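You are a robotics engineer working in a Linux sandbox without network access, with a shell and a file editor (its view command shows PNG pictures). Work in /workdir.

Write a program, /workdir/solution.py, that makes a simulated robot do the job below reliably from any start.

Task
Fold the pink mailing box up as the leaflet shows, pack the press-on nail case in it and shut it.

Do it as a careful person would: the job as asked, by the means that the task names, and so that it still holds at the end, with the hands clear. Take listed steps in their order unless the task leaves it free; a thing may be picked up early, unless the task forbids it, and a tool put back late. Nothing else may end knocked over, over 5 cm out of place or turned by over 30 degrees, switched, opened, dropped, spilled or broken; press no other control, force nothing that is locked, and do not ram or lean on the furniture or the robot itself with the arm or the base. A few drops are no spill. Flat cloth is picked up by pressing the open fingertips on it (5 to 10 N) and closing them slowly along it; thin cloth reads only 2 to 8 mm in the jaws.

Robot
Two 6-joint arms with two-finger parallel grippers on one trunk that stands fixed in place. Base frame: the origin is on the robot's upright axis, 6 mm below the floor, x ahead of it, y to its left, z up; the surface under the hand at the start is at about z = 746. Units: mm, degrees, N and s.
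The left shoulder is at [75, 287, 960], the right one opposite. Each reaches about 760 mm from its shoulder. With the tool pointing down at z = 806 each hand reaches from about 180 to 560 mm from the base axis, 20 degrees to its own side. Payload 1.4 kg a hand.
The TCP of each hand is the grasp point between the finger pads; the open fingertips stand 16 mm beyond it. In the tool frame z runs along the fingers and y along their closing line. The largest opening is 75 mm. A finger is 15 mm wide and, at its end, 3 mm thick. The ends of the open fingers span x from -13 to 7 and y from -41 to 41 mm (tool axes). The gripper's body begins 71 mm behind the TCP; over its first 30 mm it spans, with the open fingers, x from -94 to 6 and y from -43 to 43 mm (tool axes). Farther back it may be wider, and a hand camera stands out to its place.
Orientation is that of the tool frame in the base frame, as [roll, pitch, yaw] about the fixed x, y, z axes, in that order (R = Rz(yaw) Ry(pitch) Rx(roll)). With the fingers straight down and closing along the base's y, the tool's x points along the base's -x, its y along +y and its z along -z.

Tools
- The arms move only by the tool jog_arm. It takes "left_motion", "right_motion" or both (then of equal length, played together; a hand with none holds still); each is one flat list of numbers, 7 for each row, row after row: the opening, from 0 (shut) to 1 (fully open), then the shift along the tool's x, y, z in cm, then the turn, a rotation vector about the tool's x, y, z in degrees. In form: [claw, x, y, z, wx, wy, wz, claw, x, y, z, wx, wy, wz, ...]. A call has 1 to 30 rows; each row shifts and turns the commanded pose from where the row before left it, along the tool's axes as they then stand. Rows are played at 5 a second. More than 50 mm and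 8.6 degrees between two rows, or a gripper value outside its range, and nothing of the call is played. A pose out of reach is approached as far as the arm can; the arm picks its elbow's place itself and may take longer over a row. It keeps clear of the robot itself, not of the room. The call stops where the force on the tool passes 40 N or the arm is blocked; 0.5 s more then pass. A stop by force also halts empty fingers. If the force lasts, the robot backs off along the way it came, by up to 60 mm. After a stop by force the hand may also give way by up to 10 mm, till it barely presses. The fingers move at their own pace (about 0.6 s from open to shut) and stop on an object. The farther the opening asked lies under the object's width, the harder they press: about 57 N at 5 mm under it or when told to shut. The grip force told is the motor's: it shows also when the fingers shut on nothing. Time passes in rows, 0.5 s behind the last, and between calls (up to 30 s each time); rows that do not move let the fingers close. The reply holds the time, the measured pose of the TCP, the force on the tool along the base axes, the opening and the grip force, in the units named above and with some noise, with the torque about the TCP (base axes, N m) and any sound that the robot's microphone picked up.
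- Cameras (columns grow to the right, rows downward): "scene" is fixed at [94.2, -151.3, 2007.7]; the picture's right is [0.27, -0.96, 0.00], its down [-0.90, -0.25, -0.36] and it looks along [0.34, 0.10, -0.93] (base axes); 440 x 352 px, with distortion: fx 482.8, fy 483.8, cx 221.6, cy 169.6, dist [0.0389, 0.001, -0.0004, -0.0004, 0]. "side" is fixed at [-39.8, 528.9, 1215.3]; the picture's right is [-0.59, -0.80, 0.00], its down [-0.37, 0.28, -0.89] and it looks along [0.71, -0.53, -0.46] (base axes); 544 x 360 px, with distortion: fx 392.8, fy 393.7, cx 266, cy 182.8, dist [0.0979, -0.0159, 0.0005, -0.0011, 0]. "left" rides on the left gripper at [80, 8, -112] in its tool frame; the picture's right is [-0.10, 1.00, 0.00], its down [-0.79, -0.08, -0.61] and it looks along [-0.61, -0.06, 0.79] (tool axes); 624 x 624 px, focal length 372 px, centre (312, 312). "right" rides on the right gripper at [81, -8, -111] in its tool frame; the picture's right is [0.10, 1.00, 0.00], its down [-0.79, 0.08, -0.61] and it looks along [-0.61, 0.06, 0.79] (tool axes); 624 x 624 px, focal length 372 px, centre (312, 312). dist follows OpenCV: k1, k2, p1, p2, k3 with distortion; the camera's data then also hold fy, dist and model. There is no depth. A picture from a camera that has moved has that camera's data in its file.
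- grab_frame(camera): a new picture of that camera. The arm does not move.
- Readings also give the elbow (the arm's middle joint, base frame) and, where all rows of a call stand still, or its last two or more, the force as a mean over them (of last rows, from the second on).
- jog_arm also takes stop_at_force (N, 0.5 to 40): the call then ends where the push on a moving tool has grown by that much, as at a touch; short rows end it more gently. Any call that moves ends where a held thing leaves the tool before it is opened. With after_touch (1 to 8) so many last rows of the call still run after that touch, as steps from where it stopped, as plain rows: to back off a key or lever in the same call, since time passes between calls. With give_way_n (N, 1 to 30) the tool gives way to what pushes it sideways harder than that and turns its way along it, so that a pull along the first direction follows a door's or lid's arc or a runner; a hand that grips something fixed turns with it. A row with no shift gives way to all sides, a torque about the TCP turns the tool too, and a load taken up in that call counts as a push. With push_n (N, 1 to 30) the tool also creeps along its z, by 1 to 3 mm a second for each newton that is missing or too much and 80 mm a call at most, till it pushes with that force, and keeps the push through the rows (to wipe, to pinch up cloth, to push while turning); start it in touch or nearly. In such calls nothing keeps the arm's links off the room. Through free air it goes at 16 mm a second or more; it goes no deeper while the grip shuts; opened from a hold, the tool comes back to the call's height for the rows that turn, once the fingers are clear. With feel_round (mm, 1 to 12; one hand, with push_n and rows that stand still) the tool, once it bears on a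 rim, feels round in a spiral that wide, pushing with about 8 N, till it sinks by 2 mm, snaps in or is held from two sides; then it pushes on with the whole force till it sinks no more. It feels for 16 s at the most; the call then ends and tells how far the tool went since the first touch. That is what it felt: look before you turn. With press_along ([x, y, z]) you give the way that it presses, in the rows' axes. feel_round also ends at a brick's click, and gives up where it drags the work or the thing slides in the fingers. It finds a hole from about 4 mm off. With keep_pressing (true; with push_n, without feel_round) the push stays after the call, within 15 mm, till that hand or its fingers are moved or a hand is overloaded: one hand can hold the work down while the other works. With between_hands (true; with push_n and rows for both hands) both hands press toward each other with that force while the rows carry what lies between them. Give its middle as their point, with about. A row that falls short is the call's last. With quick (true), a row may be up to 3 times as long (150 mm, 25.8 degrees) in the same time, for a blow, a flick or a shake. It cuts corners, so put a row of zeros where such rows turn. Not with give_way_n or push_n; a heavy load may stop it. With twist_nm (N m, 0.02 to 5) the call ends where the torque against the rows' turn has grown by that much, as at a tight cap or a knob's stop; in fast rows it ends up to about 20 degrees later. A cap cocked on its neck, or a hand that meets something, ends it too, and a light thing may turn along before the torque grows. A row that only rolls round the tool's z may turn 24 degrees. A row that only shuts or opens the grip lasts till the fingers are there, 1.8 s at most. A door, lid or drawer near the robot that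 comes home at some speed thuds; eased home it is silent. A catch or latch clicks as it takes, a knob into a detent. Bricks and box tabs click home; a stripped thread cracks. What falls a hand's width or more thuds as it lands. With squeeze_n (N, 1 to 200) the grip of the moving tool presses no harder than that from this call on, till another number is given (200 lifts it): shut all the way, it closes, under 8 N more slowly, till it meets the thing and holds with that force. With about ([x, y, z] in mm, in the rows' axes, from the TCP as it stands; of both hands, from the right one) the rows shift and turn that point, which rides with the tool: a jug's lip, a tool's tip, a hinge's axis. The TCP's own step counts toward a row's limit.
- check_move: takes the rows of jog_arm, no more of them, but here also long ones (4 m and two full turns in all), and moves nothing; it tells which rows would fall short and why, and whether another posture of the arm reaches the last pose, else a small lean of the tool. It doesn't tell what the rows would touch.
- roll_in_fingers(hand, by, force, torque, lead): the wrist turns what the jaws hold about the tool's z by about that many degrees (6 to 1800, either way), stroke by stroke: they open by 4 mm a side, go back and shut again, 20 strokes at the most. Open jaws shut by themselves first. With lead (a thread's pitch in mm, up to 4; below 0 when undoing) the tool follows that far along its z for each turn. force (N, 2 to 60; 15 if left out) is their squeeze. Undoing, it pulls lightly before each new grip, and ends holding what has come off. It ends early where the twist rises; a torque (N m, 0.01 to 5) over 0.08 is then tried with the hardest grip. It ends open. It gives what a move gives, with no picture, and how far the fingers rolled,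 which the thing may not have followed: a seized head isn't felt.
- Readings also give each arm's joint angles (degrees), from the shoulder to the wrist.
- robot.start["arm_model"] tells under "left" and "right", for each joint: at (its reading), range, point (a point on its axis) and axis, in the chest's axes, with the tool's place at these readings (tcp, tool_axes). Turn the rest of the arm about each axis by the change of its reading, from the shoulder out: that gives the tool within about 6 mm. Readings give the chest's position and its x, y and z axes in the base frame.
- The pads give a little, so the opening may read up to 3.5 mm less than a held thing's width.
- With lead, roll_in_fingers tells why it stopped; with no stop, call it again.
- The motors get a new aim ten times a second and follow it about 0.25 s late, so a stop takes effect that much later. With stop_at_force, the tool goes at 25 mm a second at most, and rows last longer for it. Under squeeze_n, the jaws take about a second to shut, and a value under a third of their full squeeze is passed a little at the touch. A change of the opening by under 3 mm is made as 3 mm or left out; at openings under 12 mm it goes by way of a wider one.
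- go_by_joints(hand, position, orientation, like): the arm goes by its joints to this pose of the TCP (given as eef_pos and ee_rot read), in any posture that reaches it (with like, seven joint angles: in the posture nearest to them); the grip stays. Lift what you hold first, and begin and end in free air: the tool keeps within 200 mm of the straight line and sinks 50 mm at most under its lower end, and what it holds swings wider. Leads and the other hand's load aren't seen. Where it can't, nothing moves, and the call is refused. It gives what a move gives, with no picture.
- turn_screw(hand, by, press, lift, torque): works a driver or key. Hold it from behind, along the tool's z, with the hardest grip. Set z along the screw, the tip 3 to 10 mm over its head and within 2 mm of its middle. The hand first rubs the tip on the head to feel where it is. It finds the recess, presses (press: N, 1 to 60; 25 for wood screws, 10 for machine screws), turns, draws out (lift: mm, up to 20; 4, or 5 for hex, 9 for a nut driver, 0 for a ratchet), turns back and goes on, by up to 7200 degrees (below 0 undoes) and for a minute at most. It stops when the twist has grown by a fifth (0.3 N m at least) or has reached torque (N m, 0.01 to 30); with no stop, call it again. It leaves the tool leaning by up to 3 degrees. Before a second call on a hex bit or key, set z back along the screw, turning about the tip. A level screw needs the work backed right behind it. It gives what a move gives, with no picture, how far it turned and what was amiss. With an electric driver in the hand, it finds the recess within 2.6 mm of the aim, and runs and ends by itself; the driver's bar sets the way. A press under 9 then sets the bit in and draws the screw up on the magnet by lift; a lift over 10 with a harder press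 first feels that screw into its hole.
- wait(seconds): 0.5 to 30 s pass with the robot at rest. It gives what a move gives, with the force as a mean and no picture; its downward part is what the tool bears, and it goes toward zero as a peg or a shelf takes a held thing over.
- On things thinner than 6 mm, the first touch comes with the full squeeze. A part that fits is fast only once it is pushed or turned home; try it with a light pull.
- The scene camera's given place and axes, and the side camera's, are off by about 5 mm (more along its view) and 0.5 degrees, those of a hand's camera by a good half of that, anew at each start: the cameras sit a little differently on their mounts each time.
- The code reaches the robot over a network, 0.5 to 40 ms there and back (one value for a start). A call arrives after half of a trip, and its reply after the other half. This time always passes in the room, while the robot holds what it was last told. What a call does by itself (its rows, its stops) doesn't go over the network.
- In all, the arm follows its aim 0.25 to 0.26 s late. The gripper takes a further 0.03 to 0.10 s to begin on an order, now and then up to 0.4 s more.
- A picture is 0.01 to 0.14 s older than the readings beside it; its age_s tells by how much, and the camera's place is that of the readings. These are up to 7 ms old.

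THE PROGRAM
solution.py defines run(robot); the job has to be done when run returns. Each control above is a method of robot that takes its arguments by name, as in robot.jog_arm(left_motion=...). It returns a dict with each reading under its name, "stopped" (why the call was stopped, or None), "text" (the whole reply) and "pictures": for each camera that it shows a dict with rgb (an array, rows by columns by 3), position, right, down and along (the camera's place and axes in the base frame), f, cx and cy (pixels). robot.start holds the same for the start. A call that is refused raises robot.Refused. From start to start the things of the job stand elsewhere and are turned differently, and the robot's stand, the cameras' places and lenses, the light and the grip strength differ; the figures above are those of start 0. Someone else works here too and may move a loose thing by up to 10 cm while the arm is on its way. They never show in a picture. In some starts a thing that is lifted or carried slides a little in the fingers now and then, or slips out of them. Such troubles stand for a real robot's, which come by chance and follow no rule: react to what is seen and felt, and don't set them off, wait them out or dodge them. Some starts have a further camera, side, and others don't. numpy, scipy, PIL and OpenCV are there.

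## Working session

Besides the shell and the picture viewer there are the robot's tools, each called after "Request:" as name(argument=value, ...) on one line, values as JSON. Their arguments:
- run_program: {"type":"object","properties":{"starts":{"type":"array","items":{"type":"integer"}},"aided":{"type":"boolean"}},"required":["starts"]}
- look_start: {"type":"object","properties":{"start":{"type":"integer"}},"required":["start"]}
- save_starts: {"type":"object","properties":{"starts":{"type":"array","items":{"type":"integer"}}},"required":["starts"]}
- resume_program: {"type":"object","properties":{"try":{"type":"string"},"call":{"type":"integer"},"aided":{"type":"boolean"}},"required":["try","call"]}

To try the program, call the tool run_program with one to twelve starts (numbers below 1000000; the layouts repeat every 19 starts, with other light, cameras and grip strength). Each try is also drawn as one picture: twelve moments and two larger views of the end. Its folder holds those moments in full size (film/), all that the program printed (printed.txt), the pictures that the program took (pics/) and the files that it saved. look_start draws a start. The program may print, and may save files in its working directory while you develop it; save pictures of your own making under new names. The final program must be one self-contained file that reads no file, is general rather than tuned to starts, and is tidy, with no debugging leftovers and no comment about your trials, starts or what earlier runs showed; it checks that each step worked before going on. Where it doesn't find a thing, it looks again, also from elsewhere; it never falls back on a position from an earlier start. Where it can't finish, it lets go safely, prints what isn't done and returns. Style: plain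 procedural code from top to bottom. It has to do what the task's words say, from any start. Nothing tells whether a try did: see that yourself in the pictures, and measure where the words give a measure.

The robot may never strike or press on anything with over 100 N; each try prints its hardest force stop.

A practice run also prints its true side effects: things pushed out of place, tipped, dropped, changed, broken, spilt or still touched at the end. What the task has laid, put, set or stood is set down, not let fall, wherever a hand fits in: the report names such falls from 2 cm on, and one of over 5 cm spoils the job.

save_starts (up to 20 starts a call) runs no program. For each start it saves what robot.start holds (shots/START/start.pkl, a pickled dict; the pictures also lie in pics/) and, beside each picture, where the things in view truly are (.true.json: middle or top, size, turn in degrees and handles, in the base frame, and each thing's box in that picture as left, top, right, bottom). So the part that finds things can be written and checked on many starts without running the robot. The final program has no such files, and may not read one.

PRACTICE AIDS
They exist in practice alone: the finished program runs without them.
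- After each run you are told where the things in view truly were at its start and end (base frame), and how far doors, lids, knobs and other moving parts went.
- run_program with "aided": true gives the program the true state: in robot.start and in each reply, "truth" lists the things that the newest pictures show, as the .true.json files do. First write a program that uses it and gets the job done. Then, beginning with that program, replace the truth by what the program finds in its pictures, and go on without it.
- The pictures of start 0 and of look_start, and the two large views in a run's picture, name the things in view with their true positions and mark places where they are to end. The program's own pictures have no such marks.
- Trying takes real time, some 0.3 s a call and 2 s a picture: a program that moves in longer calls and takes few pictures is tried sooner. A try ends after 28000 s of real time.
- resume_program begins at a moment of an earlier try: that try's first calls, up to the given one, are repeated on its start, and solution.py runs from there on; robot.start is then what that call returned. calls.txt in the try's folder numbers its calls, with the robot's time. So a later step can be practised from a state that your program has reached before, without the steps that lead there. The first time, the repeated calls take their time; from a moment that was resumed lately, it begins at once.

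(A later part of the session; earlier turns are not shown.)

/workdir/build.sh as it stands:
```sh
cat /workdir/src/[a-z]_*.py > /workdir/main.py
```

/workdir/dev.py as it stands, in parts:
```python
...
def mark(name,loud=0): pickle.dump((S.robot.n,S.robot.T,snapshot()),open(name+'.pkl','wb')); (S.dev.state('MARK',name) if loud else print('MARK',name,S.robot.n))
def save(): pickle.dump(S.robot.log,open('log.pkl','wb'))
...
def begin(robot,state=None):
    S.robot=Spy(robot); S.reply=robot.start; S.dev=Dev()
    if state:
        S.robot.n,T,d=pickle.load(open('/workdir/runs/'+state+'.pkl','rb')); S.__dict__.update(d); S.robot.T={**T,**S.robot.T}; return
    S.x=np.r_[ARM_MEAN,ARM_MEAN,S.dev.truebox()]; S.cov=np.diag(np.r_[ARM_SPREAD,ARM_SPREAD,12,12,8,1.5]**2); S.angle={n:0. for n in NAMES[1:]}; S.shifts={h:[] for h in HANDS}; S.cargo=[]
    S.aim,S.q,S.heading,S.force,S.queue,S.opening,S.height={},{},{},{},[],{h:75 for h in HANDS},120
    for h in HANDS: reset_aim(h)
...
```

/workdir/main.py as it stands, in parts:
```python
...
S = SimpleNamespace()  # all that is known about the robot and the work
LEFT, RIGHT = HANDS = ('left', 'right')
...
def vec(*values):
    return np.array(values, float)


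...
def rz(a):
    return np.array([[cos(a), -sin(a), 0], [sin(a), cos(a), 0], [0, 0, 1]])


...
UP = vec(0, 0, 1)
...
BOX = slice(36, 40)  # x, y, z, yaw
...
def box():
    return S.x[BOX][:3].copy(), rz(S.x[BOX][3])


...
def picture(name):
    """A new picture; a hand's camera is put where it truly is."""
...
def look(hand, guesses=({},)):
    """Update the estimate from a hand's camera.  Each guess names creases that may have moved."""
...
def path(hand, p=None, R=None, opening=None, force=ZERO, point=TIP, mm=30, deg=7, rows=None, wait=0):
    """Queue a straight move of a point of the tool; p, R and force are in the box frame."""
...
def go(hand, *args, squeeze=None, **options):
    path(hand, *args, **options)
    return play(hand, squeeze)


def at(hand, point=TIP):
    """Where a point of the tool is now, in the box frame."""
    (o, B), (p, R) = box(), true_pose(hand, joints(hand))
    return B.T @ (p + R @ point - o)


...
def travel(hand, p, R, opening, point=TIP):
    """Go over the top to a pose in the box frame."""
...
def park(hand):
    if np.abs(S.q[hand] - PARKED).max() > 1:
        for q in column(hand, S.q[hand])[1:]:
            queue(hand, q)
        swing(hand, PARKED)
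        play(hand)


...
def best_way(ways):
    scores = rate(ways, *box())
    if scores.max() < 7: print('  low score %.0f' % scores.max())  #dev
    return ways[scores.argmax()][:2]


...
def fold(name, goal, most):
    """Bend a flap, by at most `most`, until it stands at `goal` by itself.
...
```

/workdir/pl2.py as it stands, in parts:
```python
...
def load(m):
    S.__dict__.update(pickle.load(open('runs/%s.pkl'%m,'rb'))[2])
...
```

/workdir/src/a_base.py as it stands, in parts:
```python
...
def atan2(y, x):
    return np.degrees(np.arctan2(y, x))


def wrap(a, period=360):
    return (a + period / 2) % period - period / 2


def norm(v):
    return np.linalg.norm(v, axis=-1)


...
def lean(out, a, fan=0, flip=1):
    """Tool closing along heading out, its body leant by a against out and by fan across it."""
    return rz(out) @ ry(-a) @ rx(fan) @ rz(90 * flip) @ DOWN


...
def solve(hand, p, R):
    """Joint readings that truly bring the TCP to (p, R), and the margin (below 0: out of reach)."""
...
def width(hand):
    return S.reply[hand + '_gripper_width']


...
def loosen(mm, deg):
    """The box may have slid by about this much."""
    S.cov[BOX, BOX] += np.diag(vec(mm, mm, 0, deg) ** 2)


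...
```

```bash
cd /workdir && cat src/e_steps.py && cat dev.py && cat solution.py
```

```text
# ---------------------------------------------------------------- folding

# Panels that are raised from the table: a point on the crease, heading of the free edge, width
FLAPS = {'sideL': ((-86.5, 0), 180, 43), 'sideR': ((86.5, 0), 0, 43), 'inner': ((0, -119), -90, 41),
         'wingL': ((-82, 190), 180, 34), 'wingR': ((82, 190), 0, 34), 'flap': ((0, 240), 90, 35)}
FANS = (0, 10, -10, 20, -20, 30, -30)
PIN = vec(0, 0, -22)  # the force that holds the card on the table


def springback(angle):
    """Where a crease comes to rest after it was bent this far."""
    return max(0, .57 * angle - 4)


def survey(hand):
    """Look the blank over from several sides, which shows the arm's errors."""
    park(OTHER[hand])
    views = [(vec(0, y, 0) - (R @ vec(-.35, 0, .94)) * 230 - R @ vec(80, 0, -128), R)
             for y in (-60, 60, 160) for yaw in range(0, 360, 30) for tilt in (-20, 15) for fan in (-25, 0, 25)
             for R in [rz(yaw) @ ry(tilt) @ rx(fan) @ DOWN]]
    o, B = box()
    far = B.T @ o * [1, 0, 0] / abs((B.T @ o)[0])
    views = [(p, R, *solve(hand, o + B @ (p - R @ TIP), B @ R)) for p, R in views
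             if (p @ far + HAND_CORNERS @ R.T @ far).max() < 150]
    views = [view for view in views if view[3] > 8]
    done = [PARKED]
    for _ in range(5):
        p, R, q, _ = max(views, key=lambda view: norm((view[2] - done) * [1, 1, 1, 1, 1, .5]).min())
        done.append(q)
        travel(hand, p, R, 75)
        look(hand)


def fold_ways(name, hands=HANDS):
    p, out, _ = FLAPS[name]
    return [(hand, (fan, flip), abs(fan) / 6, [(vec(*p, CARD), lean(out, a, fan, flip)) for a in (-4, 20, 42)])
            for hand in hands for fan in FANS for flip in (1, -1)]


def fold(name, goal, most):
    """Bend a flap, by at most `most`, until it stands at `goal` by itself.

    One fingertip pins the card inside the crease; the other takes the flap's edge and rocks up with it.
    """
    hand, (fan, flip) = best_way(fold_ways(name))
    p, out, span = FLAPS[name]
    crease, outward = vec(*p, CARD), vec(cos(out), sin(out), 0)
    upright = lean(out, 0, fan, flip)

    def tool(a):
        return lean(out, a, fan, flip)

    def toe(opening):
        return vec(-6 * np.sign(upright[2, 0]) * bool(fan), -np.sign(upright[:, 1] @ outward) * opening / 2, 16)

    def pin(inside, opening):
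        path(hand, crease - inside * outward + 50 * UP, upright, opening, point=toe(opening), wait=2)
        path(hand, crease - inside * outward + 2 * UP, point=toe(opening), mm=12, wait=2)
        go(hand, crease - inside * outward - UP, force=PIN, point=toe(opening), rows=3)

    def rock(a, expected, opening, squeeze=None, wait=0):
        go(hand, at(hand, toe(width(hand))), tool(a), opening, PIN, toe(expected), deg=3, wait=wait, squeeze=squeeze)
        S.dev.add('%.0f:%.0f/%.0f' % (a, S.dev.angles()[name], width(hand)) + ('(%.0f,%.0f,%.0f)' % tuple(S.dev.angles()[k] for k in ('fear' + name[-1], 'bear' + name[-1], 'front')) if name[0] == 's' and S.dev.angles()[name] > 120 else ''))  #dev
        return width(hand)

    def outer_load():
        lever = read_pose(hand)[1] @ toe(width(hand)) / 1000
        torque = S.reply[hand + '_torque'] - np.cross(lever, S.reply[hand + '_wrist_force'])
        return torque @ box()[1] @ np.cross(outward, UP) * 1000 / width(hand)

    park(OTHER[hand])
    travel(hand, crease + 55 * UP, upright, 75)
    guesses, margin = [S.angle[name]], 2
    for _ in range(14):
        look(hand, [{name: guess} for guess in guesses])
        angle = S.angle[name]
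        S.dev.flush('  %s %s fan%d est %.0f true %.0f' % (name, hand[0], fan, angle, S.dev.angles()[name]))  #dev
        if angle >= goal:
            break
        if angle < 35:  # pinch the flap from crease to edge and rock it up
            gap, a = span * cos(angle) + 1, 0
            pin(margin, gap + 8)
            S.dev.add(str((at(hand, toe(width(hand))) - crease) @ np.c_[outward, UP]))  #dev
            while angle < 8 and a > -8 and outer_load() < 4:
                a -= 1 if a else 2
                rock(a, width(hand), None)
            S.dev.add('L%.0f' % outer_load())  #dev
            gripped = rock(a, rock(a, gap, 0, 7, 3), 0, 14, 3)
            margin = np.clip(margin + .6 * (gap - 1 - gripped), -1, 5)
            if rock(15, gripped - 1, 0) > gap - 11:
                rock(42, width(hand) - 2, 0)
            go(hand, at(hand, toe(width(hand))), None, span + 13, -3 * UP, toe(span + 13), rows=3, wait=2)
            guesses = [angle, springback(angle + 45)]
        else:  # pin farther in and close the fingers, which lays the flap over
            inside = min(span + 10 if most > 165 else 36, 69 - span * cos(angle))
            pin(inside, 75)
            gap = inside + span * cos(angle)
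            for a in (-1, 8, 16, 24, 35):
                gap = rock(a, gap - 4, inside * cos(a) - 3, 8, 3 if a < 0 else 1)
            radius = min(span - 6, inside * sin(35) + 2)
            for bend in [b for b in (135, 150, 163) if b < most - 5] + [most]:
                reach = vec(inside + radius * cos(bend) + 1.5 * sin(bend), radius * sin(bend) - 1.5 * cos(bend) - 1.5)
                rock(min(35, atan2(reach[1], reach[0])), norm(reach), norm(reach) - 2, 11, 2)
            go(hand, at(hand, toe(width(hand))), tool(30), 75, -4 * UP, toe(75), rows=6, wait=1)
            guesses = [angle, (angle + springback(most)) / 2, springback(most)]
        path(hand, at(hand) + 35 * UP)
        go(hand, crease + 55 * UP, upright, 75)
        loosen(5, 2)
    return S.angle[name] >= goal


def drag(name, x, y, yaw):
    """Take the box by a raised side and slide it."""
    p, out, _ = FLAPS[name]
    for _ in range(4):
        o, B = box()
        turn, shift = wrap(yaw - S.x[BOX][3]), vec(x - o[0], y - o[1], 0)
        if abs(turn) < 4 and norm(shift) < 12:
            return True
        along = vec(cos(out), sin(out), 0) * cos(S.angle[name]) + UP * sin(S.angle[name])
        grip = vec(*p, CARD / 2) + 20 * along
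        parts = np.linspace(0, 1, int(max(abs(turn) / 4, norm(shift) / 12)) + 2)
        tools = [(fan, lean(out, S.angle[name] - 90, fan, flip)) for fan in FANS for flip in (1, -1)]
        ways = [(hand, R, abs(fan) / 6, [(grip, R)]) for hand in HANDS for fan, R in tools]
        scores = rate(ways, o + parts[:, None] * shift, np.array([rz(turn * t) @ B for t in parts]))
        scores = np.minimum.accumulate(scores, 1)
        best = ((scores > 2).sum(1) + scores[:, -1].clip(0) / 20).argmax()
        hand, R = ways[best][:2]
        park(OTHER[hand])
        travel(hand, grip + 60 * along, R, 36)
        look(hand)
        go(hand, grip, mm=15)
        go(hand, opening=0, wait=4, squeeze=25)
        for _ in range((scores[best] > 2).sum() - 1):
            S.x[BOX] += np.r_[shift, turn] * parts[1]
            path(hand, grip + 3 * UP, R, rows=1)
        go(hand, grip, R, wait=2)
        go(hand, opening=36, wait=3)
        go(hand, grip + 60 * along)
        loosen(8, 5)
        look(hand)
        S.dev.state('dragged')  #dev
    return False


def stick_ways(hand, points, yaws):
    return [(hand, stick(yaw, tilt), .3 * i + abs(tilt - 21) / 5, [(vec(*p), stick(yaw, tilt)) for p in points])
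            for i, yaw in enumerate(yaws) for tilt in (21, 30)]


def hold(hand, p, R, opening):
    """Press the fingertips on the card and keep them there."""
    travel(hand, p + 55 * UP, R, opening)
    look(hand)
    path(hand, p + UP, mm=12, wait=1)
    go(hand, p - UP, force=PIN, rows=3)
    go(hand, at(hand), force=PIN, rows=1)
    print('  hold', at(hand) - p)  #dev


def hold_ways(end):
    return stick_ways(LEFT if end > 0 else RIGHT, [(0, end * 95, CARD)], [end * yaw for yaw in (90, 120, 150, 180)])


def ear_ways(side, end):
    points = [(side * 125, end * 110, 25), (side * 60, end * 70, 30), (side * 70, end * 38, 25)]
    return stick_ways(LEFT if end > 0 else RIGHT, points, [end * yaw for yaw in (90, 60, 120, 150, 180)])


def fold_ear(side, end):
    """Sweep an ear round its crease with the shut fingers, while the other hand holds the box."""
    name = ('bear' if end > 0 else 'fear') + ('R' if side > 0 else 'L')
    hand, R = best_way(ear_ways(side, end))

    def behind(a, gap=8):
        along = np.interp(a, (50, 100), (110, 100))
        return on_panel(name, (side * 108, end * along, -gap), **{name: a}) * [1, 1, 0] + 23 * UP

    for _ in range(3):
        start = max(0, S.angle[name] - 10)
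        travel(hand, behind(start, 28) + 50 * UP, R, 0)
        look(hand)
        path(hand, behind(start, 28), mm=15)
        for a in np.linspace(start, 148, 19):
            path(hand, behind(a), force=1.5 * (behind(a, 7) - behind(a)), mm=8)
        go(hand, force=1.5 * (behind(a, 7) - behind(a)), wait=1)
        S.dev.add('max %.0f side %.0f' % (S.dev.angles()[name], S.dev.angles()['side' + name[-1]]))  #dev
        path(hand, behind(120), rows=2)
        path(hand, behind(120) + 60 * UP)
        go(hand, vec(side * 20, end * 50, 95))
        loosen(1.5, .7)
        look(hand, [{name: guess} for guess in (0, 25, 50, 70, 85)])
        S.dev.flush('  %s est %.0f true %.0f' % (name, S.angle[name], S.dev.angles()[name]))  #dev
        if S.angle[name] > 65:
            return True
    return False


def fold_ears():
    for end in (1, -1):
        holder, R = best_way(hold_ways(-end))
        park(OTHER[holder])
        hold(holder, vec(0, -end * 95, CARD), R, 75)
        for side in (-1, 1):
            fold_ear(side, end)
        park(OTHER[holder])
        park(holder)
import os,sys,pickle,numpy as np,cv2
os.system('sh /workdir/build.sh') if 0 else None
import main
from main import *
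np.set_printoptions(precision=1,suppress=True,linewidth=200)
TRUE={'front':'front wall','top':'wall top','inner':'inner wall','back':'back wall','lid':'lid','flap':'lid flap'}
for n,w in (('L','left'),('R','right')): TRUE.update({'side'+n:w+' side','fear'+n:w+' front ear','bear'+n:w+' back ear','wing'+n:w+' lid wing'})
class Spy:
    def __init__(s,robot): s.r=robot; s.n=0; s.T={}; s.log=[]; s.Refused=robot.Refused; s.start=robot.start; s.note(robot.start)
    def note(s,r):
        for t in r.get('truth',[]): s.T[t['name'].replace('pink mailing box ','')]=t
    def __getattr__(s,k):
        def call(**kw):
            s.n+=1; r=getattr(s.r,k)(**kw); s.note(r)
            if k!='grab_frame': s.log.append({'n':s.n,**{k:v for k,v in r.items() if k!='pictures'}})
            for key in r:
                if 'sound' in key or 'hear' in key or 'micro' in key: print('  SOUND',s.n,key,r[key])
            return r
        return call
class Dev:
    s=''; verbose=0; keep=1
    def angles(d): return {n:S.robot.T[t]['now'] if t in S.robot.T else 0 for n,t in TRUE.items()}
    def truebox(d):
        T=S.robot.T
        if not T: return np.zeros(4)
        p=vec(*T['back wall']['pivot'])-T['front wall']['pivot']; return np.r_[vec(*T['pink mailing box']['centre'])-1.5*UP,atan2(p[1],p[0])-90]
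    def add(d,t): d.s+=' '+t
    def flush(d,t): print(t,d.s); d.s=''
    def state(d,*tag):
        print(*tag,'#%d'%S.robot.n,d.truebox().round(),'est',(S.x[BOX]-d.truebox()).round(),' '.join('%s=%.0f(%.0f)'%(n,a,S.angle[n]) for n,a in d.angles().items() if max(abs(a),abs(S.angle[n]))>2.5))
    def looked(d,hand,cam,hidden,f):
        im=cam['rgb'][...,::-1].copy(); n=S.robot.n
        if d.keep: pickle.dump(dict(hand=hand,cam={k:v for k,v in cam.items() if k!='rgb'},true=d.angles(),S=snapshot(),reply={k:v for k,v in S.reply.items() if k!='pictures'}),open('look%03d.pkl'%n,'wb'))
        if f:
            o,B=box()
            for u in expected_edges(cam,frames({**S.angle,**f.angles},o+f.x[:3],rotation(f.x[3:6])@B),hidden)[2]: cv2.circle(im,tuple(((u-.5)*4).round().astype(int)),4,(0,255,0),-1,cv2.LINE_AA,2)
        cv2.imwrite('look%03d.jpg'%n,im[::-1,::-1] if hand in HANDS else im)
        if not f: print('  look',n,'none')
        elif d.verbose or f.share<.62 or f.count<45: print('  look',n,hand[0],'%.2f %d'%(f.share,f.count),f.x[:6])
def snapshot(): return {k:v for k,v in S.__dict__.items() if k not in('robot','reply','dev')}
def mark(name,loud=0): pickle.dump((S.robot.n,S.robot.T,snapshot()),open(name+'.pkl','wb')); (S.dev.state('MARK',name) if loud else print('MARK',name,S.robot.n))
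def save(): pickle.dump(S.robot.log,open('log.pkl','wb'))
Dev.mark=staticmethod(mark)
def begin(robot,state=None):
    S.robot=Spy(robot); S.reply=robot.start; S.dev=Dev()
    if state:
        S.robot.n,T,d=pickle.load(open('/workdir/runs/'+state+'.pkl','rb')); S.__dict__.update(d); S.robot.T={**T,**S.robot.T}; return
    S.x=np.r_[ARM_MEAN,ARM_MEAN,S.dev.truebox()]; S.cov=np.diag(np.r_[ARM_SPREAD,ARM_SPREAD,12,12,8,1.5]**2); S.angle={n:0. for n in NAMES[1:]}; S.shifts={h:[] for h in HANDS}; S.cargo=[]
    S.aim,S.q,S.heading,S.force,S.queue,S.opening,S.height={},{},{},{},[],{h:75 for h in HANDS},120
    for h in HANDS: reset_aim(h)
def s2(tag,hand=RIGHT):
    A=S.dev.angles(); print(tag,'w%.0f'%width(hand),'F',S.force[hand].dot(box()[1]).round(),'| %.0f %.0f %.0f | s %.0f %.0f e %.0f %.0f'%tuple(A[n] for n in ('front','top','inner','sideL','sideR','fearL','fearR')),S.dev.truebox()[[0,1,3]].round())
def push_of(hand,point=TIP):
    q=joints(hand); p,R,points,axes=chain(hand,q); J=np.cross(axes,(p+R@point-points)/1000)
    C=J.T@(J/STIFFNESS[:,None])*1000
    p1,R1=chain(hand,S.q[hand])[:2]
    return box()[1].T@(S.force[hand]+np.linalg.solve(C,p1+R1@point-p-R@point))
def servo(hand,p,R=None,most=10,point=TIP,**k):
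    f=push_of(hand,point); f*=min(1,most/(norm(f)+1e-9))
    return go(hand,p,R,force=f,point=point,**k)
import sys; sys.path.insert(0,'/workdir')
from dev import *
def run(robot):
    begin(robot,'045_start9/pinch')
    X=-45; W=lambda a:lean(-90,a,20,1)
    def s3(t): s2('%s %s gf%.0f'%(t,at(RIGHT)[1:].round(),S.reply['right_gripper_force']))
    park(LEFT)
    go(RIGHT,at(RIGHT)-8*UP,rows=3,wait=1); s3('down')
    for q,F in ((60,12),(60,24),(25,24),(15,24)):
        go(RIGHT,at(RIGHT),force=-F*UP,rows=3,wait=12,squeeze=q); s3((q,F))
    for k in range(2):
        go(RIGHT,at(RIGHT),opening=15,rows=2,wait=3); s3('ease')
        go(RIGHT,at(RIGHT)+8*UP,rows=2,wait=3); s3('lift')
        go(RIGHT,opening=0,wait=5,squeeze=40); s3('shut')
        go(RIGHT,at(RIGHT),force=-10*UP,rows=4,wait=1)
        go(RIGHT,at(RIGHT),force=-26*UP,rows=4,wait=12); s3('push')
    save()
```

```bash
cd /workdir && for r in 044 045 046; do echo "=== $r"; cat runs/${r}_start9/solution.py; echo; cat runs/${r}_start9/printed.txt | head -60; done; cat pl2.py; cat v.py; cat v2.py
```

```text
=== 044
import sys; sys.path.insert(0,'/workdir')
from dev import *
def run(robot):
    begin(robot,'035_start9/placed')
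    R=lean(0,5,-24,-1); IN=lambda w:vec(6,-w/2*np.sign(R[0,1]),16)
    park(RIGHT)
    travel(LEFT,vec(38,25,70),R,75,IN(75)); look(LEFT)
    path(LEFT,vec(38,25,5),point=IN(75),mm=12,wait=1); go(LEFT,vec(38,25,2),point=IN(75),force=PIN*.9,rows=3); s2('pin',LEFT)
    X=-45; W=lambda a:lean(-90,a,20,1); T=lambda w:vec(6,w/2*np.sign(W(0)[1,1]),16)
    def s3(t): s2('%s %s'%(t,at(RIGHT,T(width(RIGHT)))[1:].round()))
    travel(RIGHT,vec(X,-180,40),W(-45),0); look(RIGHT); go(RIGHT,vec(X,-175,4),point=T(0))
    go(RIGHT,vec(X,-140,4),mm=8,point=T(0))
    for f in np.linspace(0,102,22)[1:]:
        r,a,w=[np.interp(f,(0,30,60,100),v) for v in ((71,63,60,62),(-45,-42,-32,-20),(0,0,20,52))]
        path(RIGHT,vec(X,-69-r*cos(f),1.5+r*sin(f)),W(a),w,point=T(w),rows=1)
    play(RIGHT); s3('arc')
    go(LEFT,at(LEFT,IN(75)),None,50,PIN*.9,IN(53),rows=3,wait=3,squeeze=10); mark('up')
    path(RIGHT,vec(X,-54,65),force=vec(0,2,-2),point=T(52),rows=2)
    path(RIGHT,vec(X,-44,65),force=vec(0,3,-2),point=T(52),rows=2)
    go(RIGHT,vec(X,-38,58),force=vec(0,3,-5),point=T(52),rows=2); s3('on')
    for F in [11]*12:
        z=at(RIGHT,T(52))[2]
        if z<34: break
        go(RIGHT,vec(X,-38,z),force=vec(0,1,-F),rows=2,wait=15,point=T(52)); s3('')
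    mark('drop')
    save()

pin w75 F [  0.   0. -20.] | 0 0 36 | s 71 63 e 80 76 [400.  51.  16.]
arc [-61.  62.] w52 F [0. 0. 0.] | 79 9 61 | s 71 63 e 85 88 [400.  52.  16.]
MARK up 231
on [-45.  58.] w52 F [-0.  3. -5.] | 91 10 63 | s 73 92 e 97 90 [400.  52.  15.]
 [-45.  52.] w52 F [ -0.   1. -11.] | 91 11 74 | s 75 92 e 99 90 [400.  52.  15.]
 [-45.  49.] w52 F [ -0.   1. -11.] | 91 12 83 | s 78 92 e 99 90 [400.  52.  15.]
 [-46.  45.] w52 F [ -0.   1. -11.] | 91 12 90 | s 81 92 e 99 90 [400.  52.  15.]
 [-42.  33.] w52 F [ -0.   1. -11.] | 91 12 115 | s 83 92 e 91 90 [400.  52.  15.]
MARK drop 236
=== 045
import sys; sys.path.insert(0,'/workdir')
from dev import *
def run(robot):
    begin(robot,'044_start9/drop')
    R=lean(0,1,-32,-1); IN=lambda w:vec(6,-w/2*np.sign(R[0,1]),16)
    X=-45; W=lambda a:lean(-90,a,20,1); T=lambda w:vec(6,w/2*np.sign(W(0)[1,1]),16)
    def s3(t): s2('%s %s'%(t,at(RIGHT,T(width(RIGHT)))[1:].round()))
    go(LEFT,at(LEFT,IN(width(LEFT))),R,None,PIN*.9,IN(width(LEFT)),rows=3)
    go(RIGHT,vec(X,-44,22),W(-14),44,force=vec(0,0,-11),rows=4,wait=2,point=T(44),squeeze=15); s3('down')
    go(RIGHT,vec(X,-47,12),W(-8),30,force=vec(0,-1,-8),rows=4,wait=2,point=T(30),squeeze=15); s3('down')
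    go(RIGHT,vec(X,-63,10),W(-6),opening=0,rows=3,wait=6,squeeze=40); s3('pinch')
    go(LEFT,at(LEFT),opening=70,rows=2,wait=2); go(LEFT,at(LEFT)+vec(10,35,70)); s3('left')
    go(RIGHT,vec(X,-65.7,10),W(0),opening=0,rows=3,wait=6,squeeze=60); s3('pinch'); mark('pinch')
    P=rx(-10)@ry(10)@stick(135,14)
    travel(LEFT,vec(70,-64,90),P,0); look(LEFT,[dict(front=90,top=55,inner=120,sideL=88,sideR=88,fearL=90,fearR=90)]); S.dev.state(); mark('above')
    go(LEFT,vec(68,-63.5,50),mm=10,point=vec(6,0,16))
    for F in (8,16,22,28,28):
        go(LEFT,vec(68,-63.5,at(LEFT,vec(6,0,16))[2]),force=-F*UP,rows=2,wait=8,point=vec(6,0,16)); s2(str(at(LEFT,vec(6,0,16)).round()),LEFT)
        if at(LEFT)[2]<30: return
    mark('press')
    for q in (30,15,8):
        go(RIGHT,opening=0,squeeze=q,wait=8); s3(q)
    picture('left')
    go(RIGHT,opening=20,wait=5); s3('open')
    go(LEFT,at(LEFT)+30*UP,rows=4); s3('off')
    save()

down [-35.  11.] w45 F [  0.   0. -11.] | 90 14 121 | s 84 92 e 90 90 [400.  52.  15.]
down [-41.   5.] w32 F [ 0. -1. -8.] | 90 18 124 | s 85 92 e 90 90 [401.  50.  16.]
pinch [-55.   3.] w16 F [0. 0. 0.] | 90 44 124 | s 87 92 e 90 90 [400.  50.  16.]
left [-57.   4.] w13 F [0. 0. 0.] | 91 51 123 | s 87 89 e 90 90 [399.  50.  16.]
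pinch [-53.  13.] w12 F [0. 0. 0.] | 91 53 122 | s 87 89 e 90 90 [402.  57.  16.]
MARK pinch 243
  ! 244 left  ['row 11 (row 11: the arm would meet the other arm; short by 4.0 mm and 1.0 degrees)']
  look 246 l 0.72 29 [ 0.2 -0.1  0.  -0.  -0.   0. ]
#246 [402.  57. 736.  16.] est [ 1. -8. -7. -1.] front=91(0) top=54(0) inner=122(37) back=4(0) sideL=87(73) fearL=90(79) bearL=75(76) sideR=89(63) fearR=90(76) bearR=77(76)
MARK above 246
[ 70. -65.  52.] w0 F [ 0.  0. -8.] | 91 55 122 | s 88 89 e 90 90 [401.  56.  16.]
[ 68. -62.  40.] w0 F [  0.   0. -16.] | 91 57 122 | s 88 89 e 90 90 [396.  59.  17.]
[ 66. -60.  37.] w0 F [  0.   0. -22.] | 91 57 122 | s 88 89 e 90 90 [396.  59.  17.]
[ 65. -58.  31.] w0 F [  0.   0. -28.] | 91 57 122 | s 88 89 e 90 90 [396.  58.  17.]
[ 65. -59.  31.] w0 F [  0.   0. -28.] | 91 58 122 | s 88 89 e 90 90 [396.  58.  17.]
MARK press 252
30 [-56.   5.] w8 F [0. 0. 0.] | 91 58 121 | s 88 89 e 90 90 [397.  58.  17.]
15 [-56.   5.] w9 F [0. 0. 0.] | 91 59 120 | s 88 89 e 90 90 [397.  58.  17.]
8 [-57.   4.] w9 F [0. 0. 0.] | 91 59 120 | s 88 89 e 90 90 [397.  57.  17.]
open [-51.   4.] w20 F [0. 0. 0.] | 90 55 116 | s 88 88 e 90 90 [397.  57.  17.]
off [-51.   4.] w20 F [0. 0. 0.] | 90 50 115 | s 87 87 e 90 90 [395.  54.  20.]
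=== 046
import sys; sys.path.insert(0,'/workdir')
from dev import *
def run(robot):
    begin(robot,'045_start9/press')
    S.angle.update(front=90,top=58,inner=120,sideL=88,sideR=88,fearL=90,fearR=90)
    P=rx(-5)@ry(8)@stick(130,2)
    go(LEFT,vec(66,-60,75),P,rows=5); loosen(5,2); print(look(LEFT)); S.dev.state()
    go(RIGHT,opening=0,squeeze=8,wait=3)
    go(LEFT,vec(68,-61.5,50),mm=10); picture('left')
    for F in (6,12,18,24,28,28):
        go(LEFT,vec(68,-61.5,at(LEFT)[2]),force=-F*UP,rows=2,wait=8); s2(str(at(LEFT).round()),LEFT)
    mark('press')
    picture('left')
    go(RIGHT,opening=14,wait=8); s2('open')
    go(RIGHT,opening=24,wait=8); s2('open')
    go(LEFT,at(LEFT)+30*UP,rows=4); s2('off')
    save()

  unreachable 252 l -14
  ! 253 left  ["row 4 (row 4: the arm can't take that pose from this posture; short by 11.0 mm and 0.0 degrees)"]
  look 255 l 0.93 37 [-4.2 -1.4 -0.1 -0.   0.   1.1]
True
#255 [397.  57. 732.  17.] est [ 2. -9. -3. -1.] front=91(90) top=58(58) inner=122(120) sideL=88(88) fearL=90(90) bearL=75(76) sideR=89(89) fearR=90(90) bearR=77(76)
  unreachable 256 l -4
  unreachable 258 l -4
[ 64. -57.  49.] w0 F [ 0.  0. -6.] | 91 60 119 | s 88 89 e 90 90 [398.  55.  17.]
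  unreachable 259 l -4
[ 64. -56.  49.] w0 F [  0.   0. -12.] | 91 60 119 | s 88 89 e 90 90 [398.  55.  17.]
  unreachable 260 l -4
[ 65. -57.  48.] w0 F [  0.   0. -18.] | 91 60 119 | s 88 89 e 90 90 [398.  55.  17.]
  unreachable 261 l -4
[ 65. -56.  46.] w0 F [  0.   0. -24.] | 90 61 118 | s 88 89 e 90 90 [398.  55.  17.]
  unreachable 262 l -4
  SOUND 263 heard click, click
[ 64. -54.  42.] w0 F [  0.   0. -28.] | 90 80 100 | s 89 89 e 90 90 [398.  55.  17.]
  unreachable 263 l -3
[ 63. -53.  41.] w0 F [  0.   0. -28.] | 90 80 100 | s 89 89 e 90 90 [398.  55.  17.]
MARK press 264
open w14 F [0. 0. 0.] | 90 90 90 | s 89 89 e 90 90 [398.  55.  17.]
open w24 F [0. 0. 0.] | 90 91 89 | s 89 89 e 90 90 [398.  55.  17.]
  unreachable 267 l -1
off w24 F [0. 0. 0.] | 89 90 89 | s 89 89 e 90 90 [398.  55.  17.]
import pickle,itertools
from dev import *
def load(m):
    S.__dict__.update(pickle.load(open('runs/%s.pkl'%m,'rb'))[2])
def Q(h,p,R,w=0,point=TIP,force=ZERO):
    o,B=box(); q,m=solve(h,o+B@(vec(*p)-R@point),B@R); return balls(h,q,w),m,q
import sys,glob,cv2,numpy as np
run,n=sys.argv[1],int(sys.argv[2]); skip=int(sys.argv[3]) if len(sys.argv)>3 else 0
f=sorted(glob.glob('runs/%s/pics/*.png'%run)); f=f[len(f)-n-skip:len(f)-skip]; ims=[]
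for x in f:
    im=cv2.imread(x)
    if 'left' in x or 'right' in x: im=im[::-1,::-1][124:]
    ims.append(cv2.resize(im,(im.shape[1]*400//im.shape[0],400)))
print([x.split('/')[-1] for x in f])
c=2 if n in(2,4) else 3
ims=[cv2.resize(i,(500,400)) for i in ims]; ims+=[ims[0]*0]*(-len(ims)%c)
cv2.imwrite('tmp/a.png',np.vstack([np.hstack(ims[i:i+c]) for i in range(0,len(ims),c)]))
import sys,glob,cv2,numpy as np
run=sys.argv[1]; ims=[]
for a in sys.argv[2:]:
    if a.isdigit(): im=cv2.imread('runs/%s/look%03d.jpg'%(run,int(a)))[124:]
    else:
        x=sorted(glob.glob('runs/%s/pics/*.png'%run))[int(a)]; im=cv2.imread(x)
        if 'left' in x or 'right' in x: im=im[::-1,::-1][124:]
    ims.append(cv2.resize(im,(im.shape[1]*420//im.shape[0],420)))
cv2.imwrite('tmp/a.png',np.hstack(ims))
```

View /workdir/start0/pics/000_side.png

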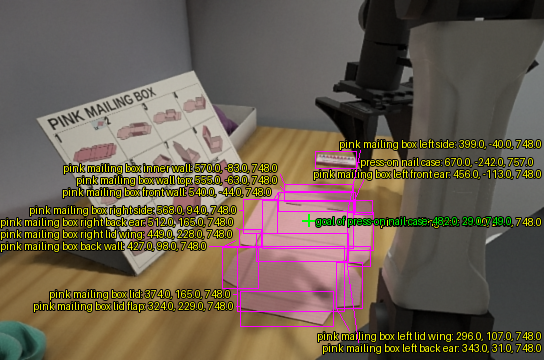

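```bash
cd /workdir && cat > solution.py <<'E'
import sys; sys.path.insert(0,'/workdir')
from dev import *
def run(robot):
    begin(robot,'046_start9/press')
    S.angle.update(front=90,top=90,inner=90)
    go(LEFT,at(LEFT)+30*UP,rows=4); go(RIGHT,opening=24,wait=5,squeeze=30); park(LEFT); go(RIGHT,at(RIGHT)+70*UP); park(RIGHT)
    loosen(5,2); mark('front',1)
    for n in ('flap','wingL','wingR'):
        print(fold(n,88,178)); mark(n,1)
    save()
E
sh build.sh
```

```text
(no output)
```

Request:
resume_program(try="046_start9", call=264, aided=true)

```text
start 9: the program ran to its end; ended at 788 s after 170 calls; force stops 0; side effects: none; picture: runs/048_start9/film.png
truly, at the start (base frame, mm): pink mailing box middle [426.0, -8.0, 732.0], turned 30.0 degrees; press-on nail case middle [610.0, -260.0, 741.0], turned 13.0 degrees; pink mailing box inside top [425.0, -6.0, 733.0], turned 30.0 degrees; pink mailing box lid middle [337.0, 145.0, 732.0], turned to 0.0 degrees (shut 90.0, open 0.0); pink mailing box back wall middle [380.0, 71.0, 732.0], turned to -0.0 degrees (shut 90.0, open 0.0); pink mailing box left lid wing middle [251.0, 98.0, 732.0], turned to 0.0 degrees (shut 90.0, open 0.0); pink mailing box left back ear middle [287.0, 16.0, 732.0], turned to 0.0 degrees (shut 90.0, open 0.0); pink mailing box lid flap middle [297.0, 215.0, 732.0], turned to 0.0 degrees (shut 90.0, open 0.0); pink mailing box left side middle [332.0, -62.0, 732.0], turned to 0.0 degrees (shut 90.0, open 0.0); pink mailing box right lid wing middle [421.0, 196.0, 732.0], turned to 0.0 degrees (shut 90.0, open 0.0); pink mailing box right back ear middle [474.0, 124.0, 732.0], turned to 0.0 degrees (shut 90.0, open 0.0); pink mailing box right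 side middle [519.0, 47.0, 732.0], turned to 0.0 degrees (shut 90.0, open 0.0); pink mailing box front wall middle [471.0, -86.0, 732.0], turned to -0.0 degrees (shut 90.0, open 0.0); pink mailing box left front ear middle [379.0, -142.0, 732.0], turned to -0.0 degrees (shut 90.0, open 0.0); pink mailing box wall top middle [484.0, -108.0, 732.0], turned to -0.0 degrees (shut 90.0, open 0.0); pink mailing box right front ear middle [566.0, -34.0, 732.0], turned to -0.0 degrees (shut 90.0, open 0.0)
truly, at the end (base frame, mm): pink mailing box middle [434.0, 86.0, 732.0], turned 16.0 degrees; press-on nail case middle [610.0, -260.0, 741.0], turned 13.0 degrees; pink mailing box inside top [434.0, 87.0, 733.0], turned 16.0 degrees; pink mailing box right lid wing middle [464.0, 280.0, 748.0], turned to 95.1 degrees (shut 90.0, open 0.0); pink mailing box lid flap middle [370.0, 315.0, 749.0], turned to 95.4 degrees (shut 90.0, open 0.0); pink mailing box lid middle [387.0, 255.0, 732.0], turned to 0.0 degrees (shut 90.0, open 0.0); pink mailing box back wall middle [410.0, 173.0, 732.0], turned to -0.0 degrees (shut 90.0, open 0.0); pink mailing box right back ear middle [476.0, 171.0, 754.0], turned to 76.6 degrees (shut 90.0, open 0.0); pink mailing box left lid wing middle [309.0, 236.0, 748.0], turned to 95.7 degrees (shut 90.0, open 0.0); pink mailing box left back ear middle [354.0, 138.0, 754.0], turned to 75.3 degrees (shut 90.0, open 0.0); pink mailing box right side middle [518.0, 109.0, 753.0], turned to 89.1 degrees (shut 90.0, open 0.0); pink mailing box left side middle [350.0, 62.0, 753.0], turned to 88.6 degrees (shut 90.0, open 0.0); pink mailing box inner wall middle [451.0, 26.0, 755.0], turned to 100.7 degrees (shut 90.0, open 0.0); pink mailing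 box wall top middle [452.0, 22.0, 776.0], turned to 78.2 degrees (shut 90.0, open 0.0); pink mailing box right front ear middle [510.0, 38.0, 754.0], turned to 89.5 degrees (shut 90.0, open 0.0); pink mailing box front wall middle [453.0, 19.0, 753.0], turned to 89.5 degrees (shut 90.0, open 0.0)
truly, parts that move: pink mailing box lid turns from 90 (shut) to 0 (open) degrees: 0 at the start, -0.9 to 0 on the way, 0 at the end; pink mailing box back wall turns from 90 (shut) to 0 (open) degrees: -0 at the start, -1.2 to 0.2 on the way, -0 at the end; pink mailing box left lid wing turns from 90 (shut) to 0 (open) degrees: 0 at the start, 0 to 172 on the way, 95.7 at the end; pink mailing box left back ear turns from 90 (shut) to 0 (open) degrees: 0 at the start, 0 to 75.4 on the way, 75.3 at the end; pink mailing box lid flap turns from 90 (shut) to 0 (open) degrees: 0 at the start, 0 to 172 on the way, 95.4 at the end; pink mailing box left side turns from 90 (shut) to 0 (open) degrees: 0 at the start, 0 to 88.7 on the way, 88.6 at the end; pink mailing box right lid wing turns from 90 (shut) to 0 (open) degrees: 0 at the start, 0 to 172 on the way, 95.1 at the end; pink mailing box right back ear turns from 90 (shut) to 0 (open) degrees: 0 at the start, 0 to 76.8 on the way, 76.6 at the end
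  unreachable 264 l -1
MARK front #269 [398.  55. 730.  17.] est [ 1. -7. -1. -0.] front=89(90) top=78(90) inner=101(90) sideL=89(88) fearL=90(90) bearL=75(76) sideR=89(89) fearR=90(90) bearR=77(76)
  flap l fan0 est -1 true 0 
  flap l fan0 est 19 true 18  [ 0.2 -3.1] -2:0/45 -3:0/45 L11 -3:0/37 -3:0/37 15:20/36 42:46/32
  flap l fan0 est 30 true 29  [ 0.8 -3.1] L1 0:18/34 0:19/34 15:36/33 42:63/30
  flap l fan0 est 39 true 36  [ 0.9 -3.3] L-1 0:30/30 0:30/30 15:46/29 42:75/28
  flap l fan0 est 96 true 96  -1:61/54 8:96/39 16:111/36 24:114/36 35:124/32 35:132/28 33:148/21 23:160/17 3:172/14
True
MARK flap #310 [397.  77. 730.  17.] est [ 3. -2. -2. -0.] front=90(90) top=78(90) inner=101(90) flap=96(96) sideL=89(88) fearL=90(90) bearL=75(76) sideR=89(89) fearR=90(90) bearR=77(76)
  wingL l fan0 est -2 true 0 
  wingL l fan0 est -1 true 0  [ 4.8 -2.7] -2:0/42 -3:0/42 L13 -3:0/31 -3:0/31 15:0/0
  wingL l fan0 est 16 true 18  [ 0.3 -2.9] -2:0/42 -3:0/42 L18 -3:0/36 -3:0/35 15:19/35 42:46/31
  wingL l fan0 est 27 true 29  [ 2.  -2.8] L-2 0:18/32 0:18/32 15:34/32 42:63/30
  wingL l fan0 est 51 true 52  [-1.3 -2.8] L0 0:29/34 0:62/20 15:103/2
  wingL l fan0 est 97 true 96  -1:65/54 8:98/41 16:106/40 24:116/37 35:125/33 35:133/29 32:149/22 23:160/18 3:172/15
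True
MARK wingL #359 [379.  68. 730.  17.] est [ 5. -3. -2.  0.] front=90(90) top=78(90) inner=101(90) flap=96(95) sideL=89(89) fearL=90(90) bearL=75(76) wingL=96(97) sideR=89(89) fearR=90(90) bearR=77(76)
  wingR l fan0 est -2 true 0 
  wingR l fan0 est 16 true 18  [-3.7 -3.6] -2:0/42 -3:0/42 -4:0/42 L22 -4:1/38 -4:0/37 15:20/36 42:46/32
  wingR l fan0 est 28 true 29  [-4.3 -3.3] L-1 0:20/34 0:19/34 15:35/31 42:63/30
  wingR l fan0 est 37 true 36  [-3.2 -3.2] L0 0:31/32 0:30/32 15:46/29 42:75/28
  look 401 l 0.45 100 [15.3  9.2  0.1 -0.   0.  -1.5]
  wingR l fan0 est 37 true 98  -1:76/51 8:98/45 16:123/39 24:131/35 35:135/31 35:142/27 33:152/22 23:162/18 3:172/15
  wingR l fan0 est 31 true 31  -1:0/61 8:31/37 16:31/37 24:31/36 35:31/32 35:31/28 33:31/20 23:31/16 3:31/13
  wingR l fan0 est 51 true 51  [-2.1 -3.4] L0 0:90/3 0:91/3 15:105/2
  wingR l fan0 est 95 true 95  -1:89/48 8:115/44 16:126/40 24:130/37 35:135/33 35:141/29 32:155/22 23:164/18 3:172/15
True
MARK wingR #434 [434.  86. 730.  16.] est [ 3. -1. -1.  0.] front=90(90) top=78(90) inner=101(90) flap=95(96) sideL=89(89) fearL=90(90) bearL=75(76) wingL=96(95) sideR=89(89) fearR=90(90) bearR=77(78) wingR=95(95)
```

```bash
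cd /workdir && cat > t7.py <<'E'
import json,glob,cv2,numpy as np,pickle
ims=[]
for n in range(19):
    T=json.load(open(glob.glob('shots/%d/pics/*scene*.true.json'%n)[0]))['things']
    c=[t for t in T if 'case' in t['name'] and 'goal' not in t['name']][0]
    if n<2: print(c); print([t['name'] for t in T if 'mailing' not in t['name']])
    im=cv2.imread(glob.glob('shots/%d/pics/*scene.png'%n)[0]); b=c['box']
    u,v=int((b[0]+b[2])/2),int((b[1]+b[3])/2)
    ims.append(cv2.resize(im[v-35:v+35,u-35:u+35],(280,280),interpolation=cv2.INTER_CUBIC))
ims.append(ims[0]*0)
cv2.imwrite('tmp/a.png',np.vstack([np.hstack(ims[i:i+5]) for i in range(0,20,5)]))
E
python3 t7.py; ls shots
```

```text
{'name': 'press-on nail case', 'centre': [670.0, -242.0, 757.0], 'size': [112.0, 54.0, 22.0], 'yaw': -140.0, 'tilt': 0, 'foot_top_z': [746.0, 768.0], 'box': [288, 131, 324, 173]}
['press-on nail case']
{'name': 'press-on nail case', 'centre': [602.0, -168.0, 746.0], 'size': [112.0, 54.0, 22.0], 'yaw': 167.0, 'tilt': 0, 'foot_top_z': [735.0, 757.0], 'box': [283, 179, 334, 218]}
['press-on nail case']
0
1
10
11
12
13
14
15
16
17
18
2
3
4
5
6
7
8
9
```

View /workdir/tmp/a.png

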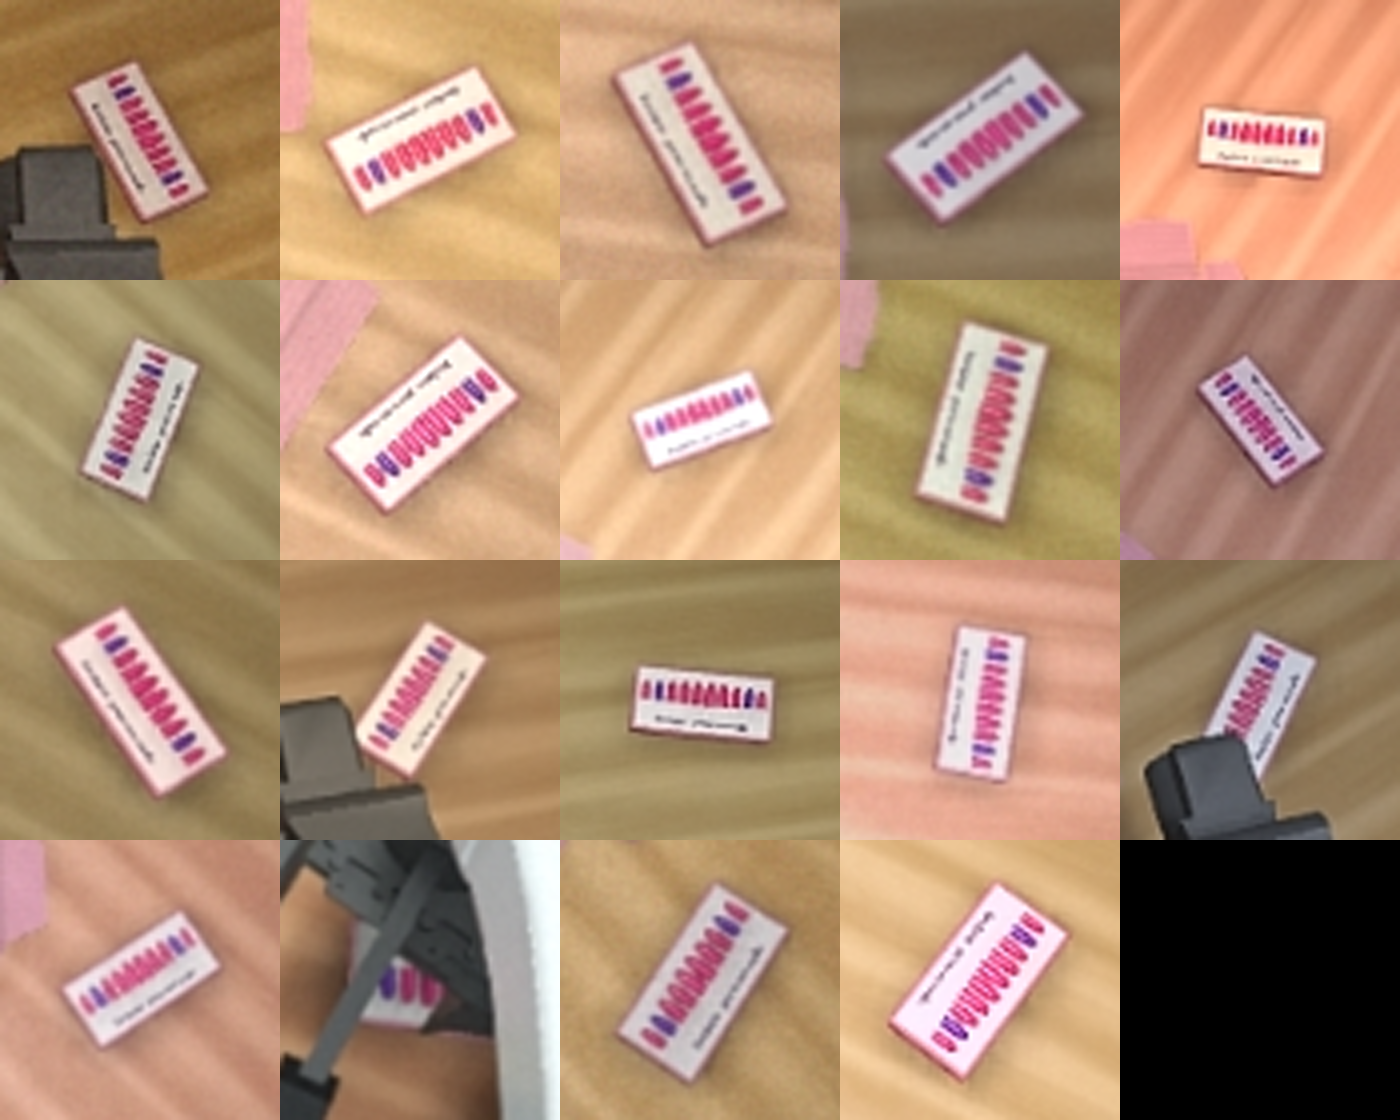

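```bash
cd /workdir && cat > t7.py <<'E'
import json,glob
from pl2 import *
S.x=np.r_[ARM_MEAN,ARM_MEAN,0,0,0,0]
for n in range(19):
    T=json.load(open(glob.glob('shots/%d/pics/*scene*.true.json'%n)[0]))['things']
    c=[t for t in T if 'case' in t['name'] and 'goal' not in t['name']][0]
    p=vec(*c['centre']); out=[]
    for h in (RIGHT,LEFT):
      for dys,als in (((0,),(0,)),((0,-20,20),(0,8,-8))):
        best=max((solve(h,p,lean(c['yaw']+90+dy,a,fan,flip))[1].clip(-99,12)-abs(fan)/10-abs(dy)/10-abs(a)/5,fan,dy,a) for fan in range(-40,41,10) for flip in (1,-1) for dy in dys for a in als)
        out.append('%s %5.1f fan%3d dy%3d a%2d'%(h[0],*best))
    print(n,p,'r%.0f rel %.0f'%(norm(p[:2]-[60,-300]),wrap(c['yaw']-atan2(p[1]+300,p[0]-60),180)),' | '.join(out))
E
python3 t7.py
```

```text
0 [ 670. -242.  757.] r613 rel 35 r   7.2 fan 40 dy  0 a 0 | r   7.2 fan 40 dy  0 a 0 | l -99.0 fan  0 dy  0 a 0 | l -99.0 fan 40 dy-20 a 8
1 [ 602. -168.  746.] r558 rel -27 r   9.0 fan 30 dy  0 a 0 | r   9.0 fan 30 dy  0 a 0 | l -35.5 fan 30 dy  0 a 0 | l -31.4 fan 40 dy 20 a 8
2 [680. -36. 750.] r674 rel 58 r -31.5 fan 40 dy  0 a 0 | r -19.3 fan 40 dy-20 a 8 | l -67.9 fan-40 dy  0 a 0 | l -29.4 fan-40 dy 20 a 8
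3 [662. -75. 745.] r643 rel -26 r  -3.1 fan 40 dy  0 a 0 | r   2.1 fan 40 dy  0 a-8 | l -35.6 fan 20 dy  0 a 0 | l -25.8 fan 40 dy 20 a 8
4 [662.  37. 746.] r690 rel 52 r -29.8 fan 40 dy  0 a 0 | r -21.8 fan 40 dy  0 a 8 | l -52.1 fan-20 dy  0 a 0 | l -12.8 fan-40 dy 20 a 8
5 [ 598. -318.  759.] r538 rel 48 r   9.8 fan-20 dy  0 a 0 | r   9.8 fan-20 dy  0 a 0 | l -99.0 fan  0 dy  0 a 0 | l -99.0 fan  0 dy  0 a 0
6 [ 594. -145.  748.] r556 rel 6 r   9.0 fan 30 dy  0 a 0 | r   9.0 fan 30 dy  0 a 0 | l -48.1 fan 40 dy  0 a 0 | l -22.1 fan 30 dy-20 a 8
7 [ 643. -288.  744.] r583 rel 85 r -22.5 fan  0 dy  0 a 0 | r   5.4 fan 30 dy-20 a 8 | l -92.8 fan-40 dy  0 a 0 | l -68.2 fan-40 dy 20 a 8
8 [563. -47. 756.] r563 rel 29 r   9.0 fan 30 dy  0 a 0 | r   9.0 fan 30 dy  0 a 0 | l -38.5 fan  0 dy  0 a 0 | l -11.5 fan-30 dy 20 a 8
9 [ 610. -260.  741.] r551 rel 9 r  10.0 fan-20 dy  0 a 0 | r  10.0 fan-20 dy  0 a 0 | l -86.5 fan-40 dy  0 a 0 | l -55.2 fan-40 dy-20 a-8
10 [ 634. -296.  759.] r574 rel -87 r -19.4 fan  0 dy  0 a 0 | r   6.4 fan-20 dy 20 a 8 | l -81.9 fan-40 dy  0 a 0 | l -62.8 fan-40 dy 20 a 8
11 [ 633. -125.  754.] r599 rel -28 r   8.0 fan-40 dy  0 a 0 | r   8.0 fan-40 dy  0 a 0 | l -36.1 fan-20 dy  0 a 0 | l -27.0 fan-40 dy 20 a-8
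12 [663. -12. 752.] r668 rel -82 r -63.6 fan-10 dy  0 a 0 | r -27.2 fan-40 dy 20 a 8 | l -22.3 fan-40 dy  0 a 0 | l -16.4 fan-40 dy-20 a 8
13 [ 615. -239.  759.] r558 rel 22 r   9.0 fan 30 dy  0 a 0 | r   9.0 fan 30 dy  0 a 0 | l -99.0 fan  0 dy  0 a 0 | l -64.7 fan 40 dy-20 a 8
14 [627. -75. 759.] r610 rel -28 r   8.0 fan-40 dy  0 a 0 | r   8.0 fan-40 dy  0 a 0 | l -22.2 fan-40 dy  0 a 0 | l -16.8 fan-40 dy  0 a-8
15 [ 606. -134.  760.] r571 rel 9 r   9.0 fan-30 dy  0 a 0 | r   9.0 fan-30 dy  0 a 0 | l -53.4 fan-40 dy  0 a 0 | l -21.4 fan-40 dy-20 a-8
16 [ 381. -203.  754.] r335 rel -79 r  12.0 fan  0 dy  0 a 0 | r  12.0 fan  0 dy  0 a 0 | l   8.0 fan 40 dy  0 a 0 | l   8.0 fan 40 dy  0 a 0
17 [ 604. -135.  749.] r568 rel 37 r   9.0 fan-30 dy  0 a 0 | r   9.0 fan-30 dy  0 a 0 | l -80.1 fan  0 dy  0 a 0 | l -50.3 fan 40 dy 20 a-8
18 [647. -19. 743.] r651 rel 8 r  -1.5 fan 40 dy  0 a 0 | r  -1.1 fan 40 dy  0 a 8 | l -36.5 fan 40 dy  0 a 0 | l -18.6 fan 40 dy-20 a 8
```

```bash
cd /workdir && cat > solution.py <<'E'
import sys; sys.path.insert(0,'/workdir')
from dev import *
def run(robot):
    begin(robot,'048_start9/wingR')
    park(LEFT); park(RIGHT); picture('scene')
    c=S.robot.T['press-on nail case']; o,B=box()
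    p=B.T@(vec(*c['centre'])-o); p[2]=8; yaw=c['yaw']-S.x[BOX][3]
    ways=[(RIGHT,(fan,flip),abs(fan)/10,[(p,lean(yaw+90,0,fan,flip))]) for fan in range(-40,41,10) for flip in (1,-1)]
    h,(fan,flip)=best_way(ways); R=lean(yaw+90,0,fan,flip); p[:2]+=(R@vec(0,0,10))[:2]
    travel(h,p-R@vec(0,0,110),R,75); picture(h)
    go(h,p-R@vec(0,0,50)); picture(h)
    go(h,p,mm=12,wait=1); go(h,opening=0,wait=4,squeeze=20); print(width(h)); picture(h)
    R2=rz(wrap(-yaw,180))@R; q=vec(0,0,11)+R2@vec(0,0,10)*[1,1,0]
    path(h,p+15*UP); go(h,q+vec(0,-150,15),R2); path(h,q+vec(0,-130,60)); go(h,q+60*UP); print(look(h))
    go(h,q,mm=10,wait=1); go(h,q,force=-4*UP,rows=2); go(h,opening=70,wait=4); go(h,q+70*UP); picture(h)
    print(S.robot.T['press-on nail case']); mark('case',1)
    save()
E
```

```text
(no output)
```

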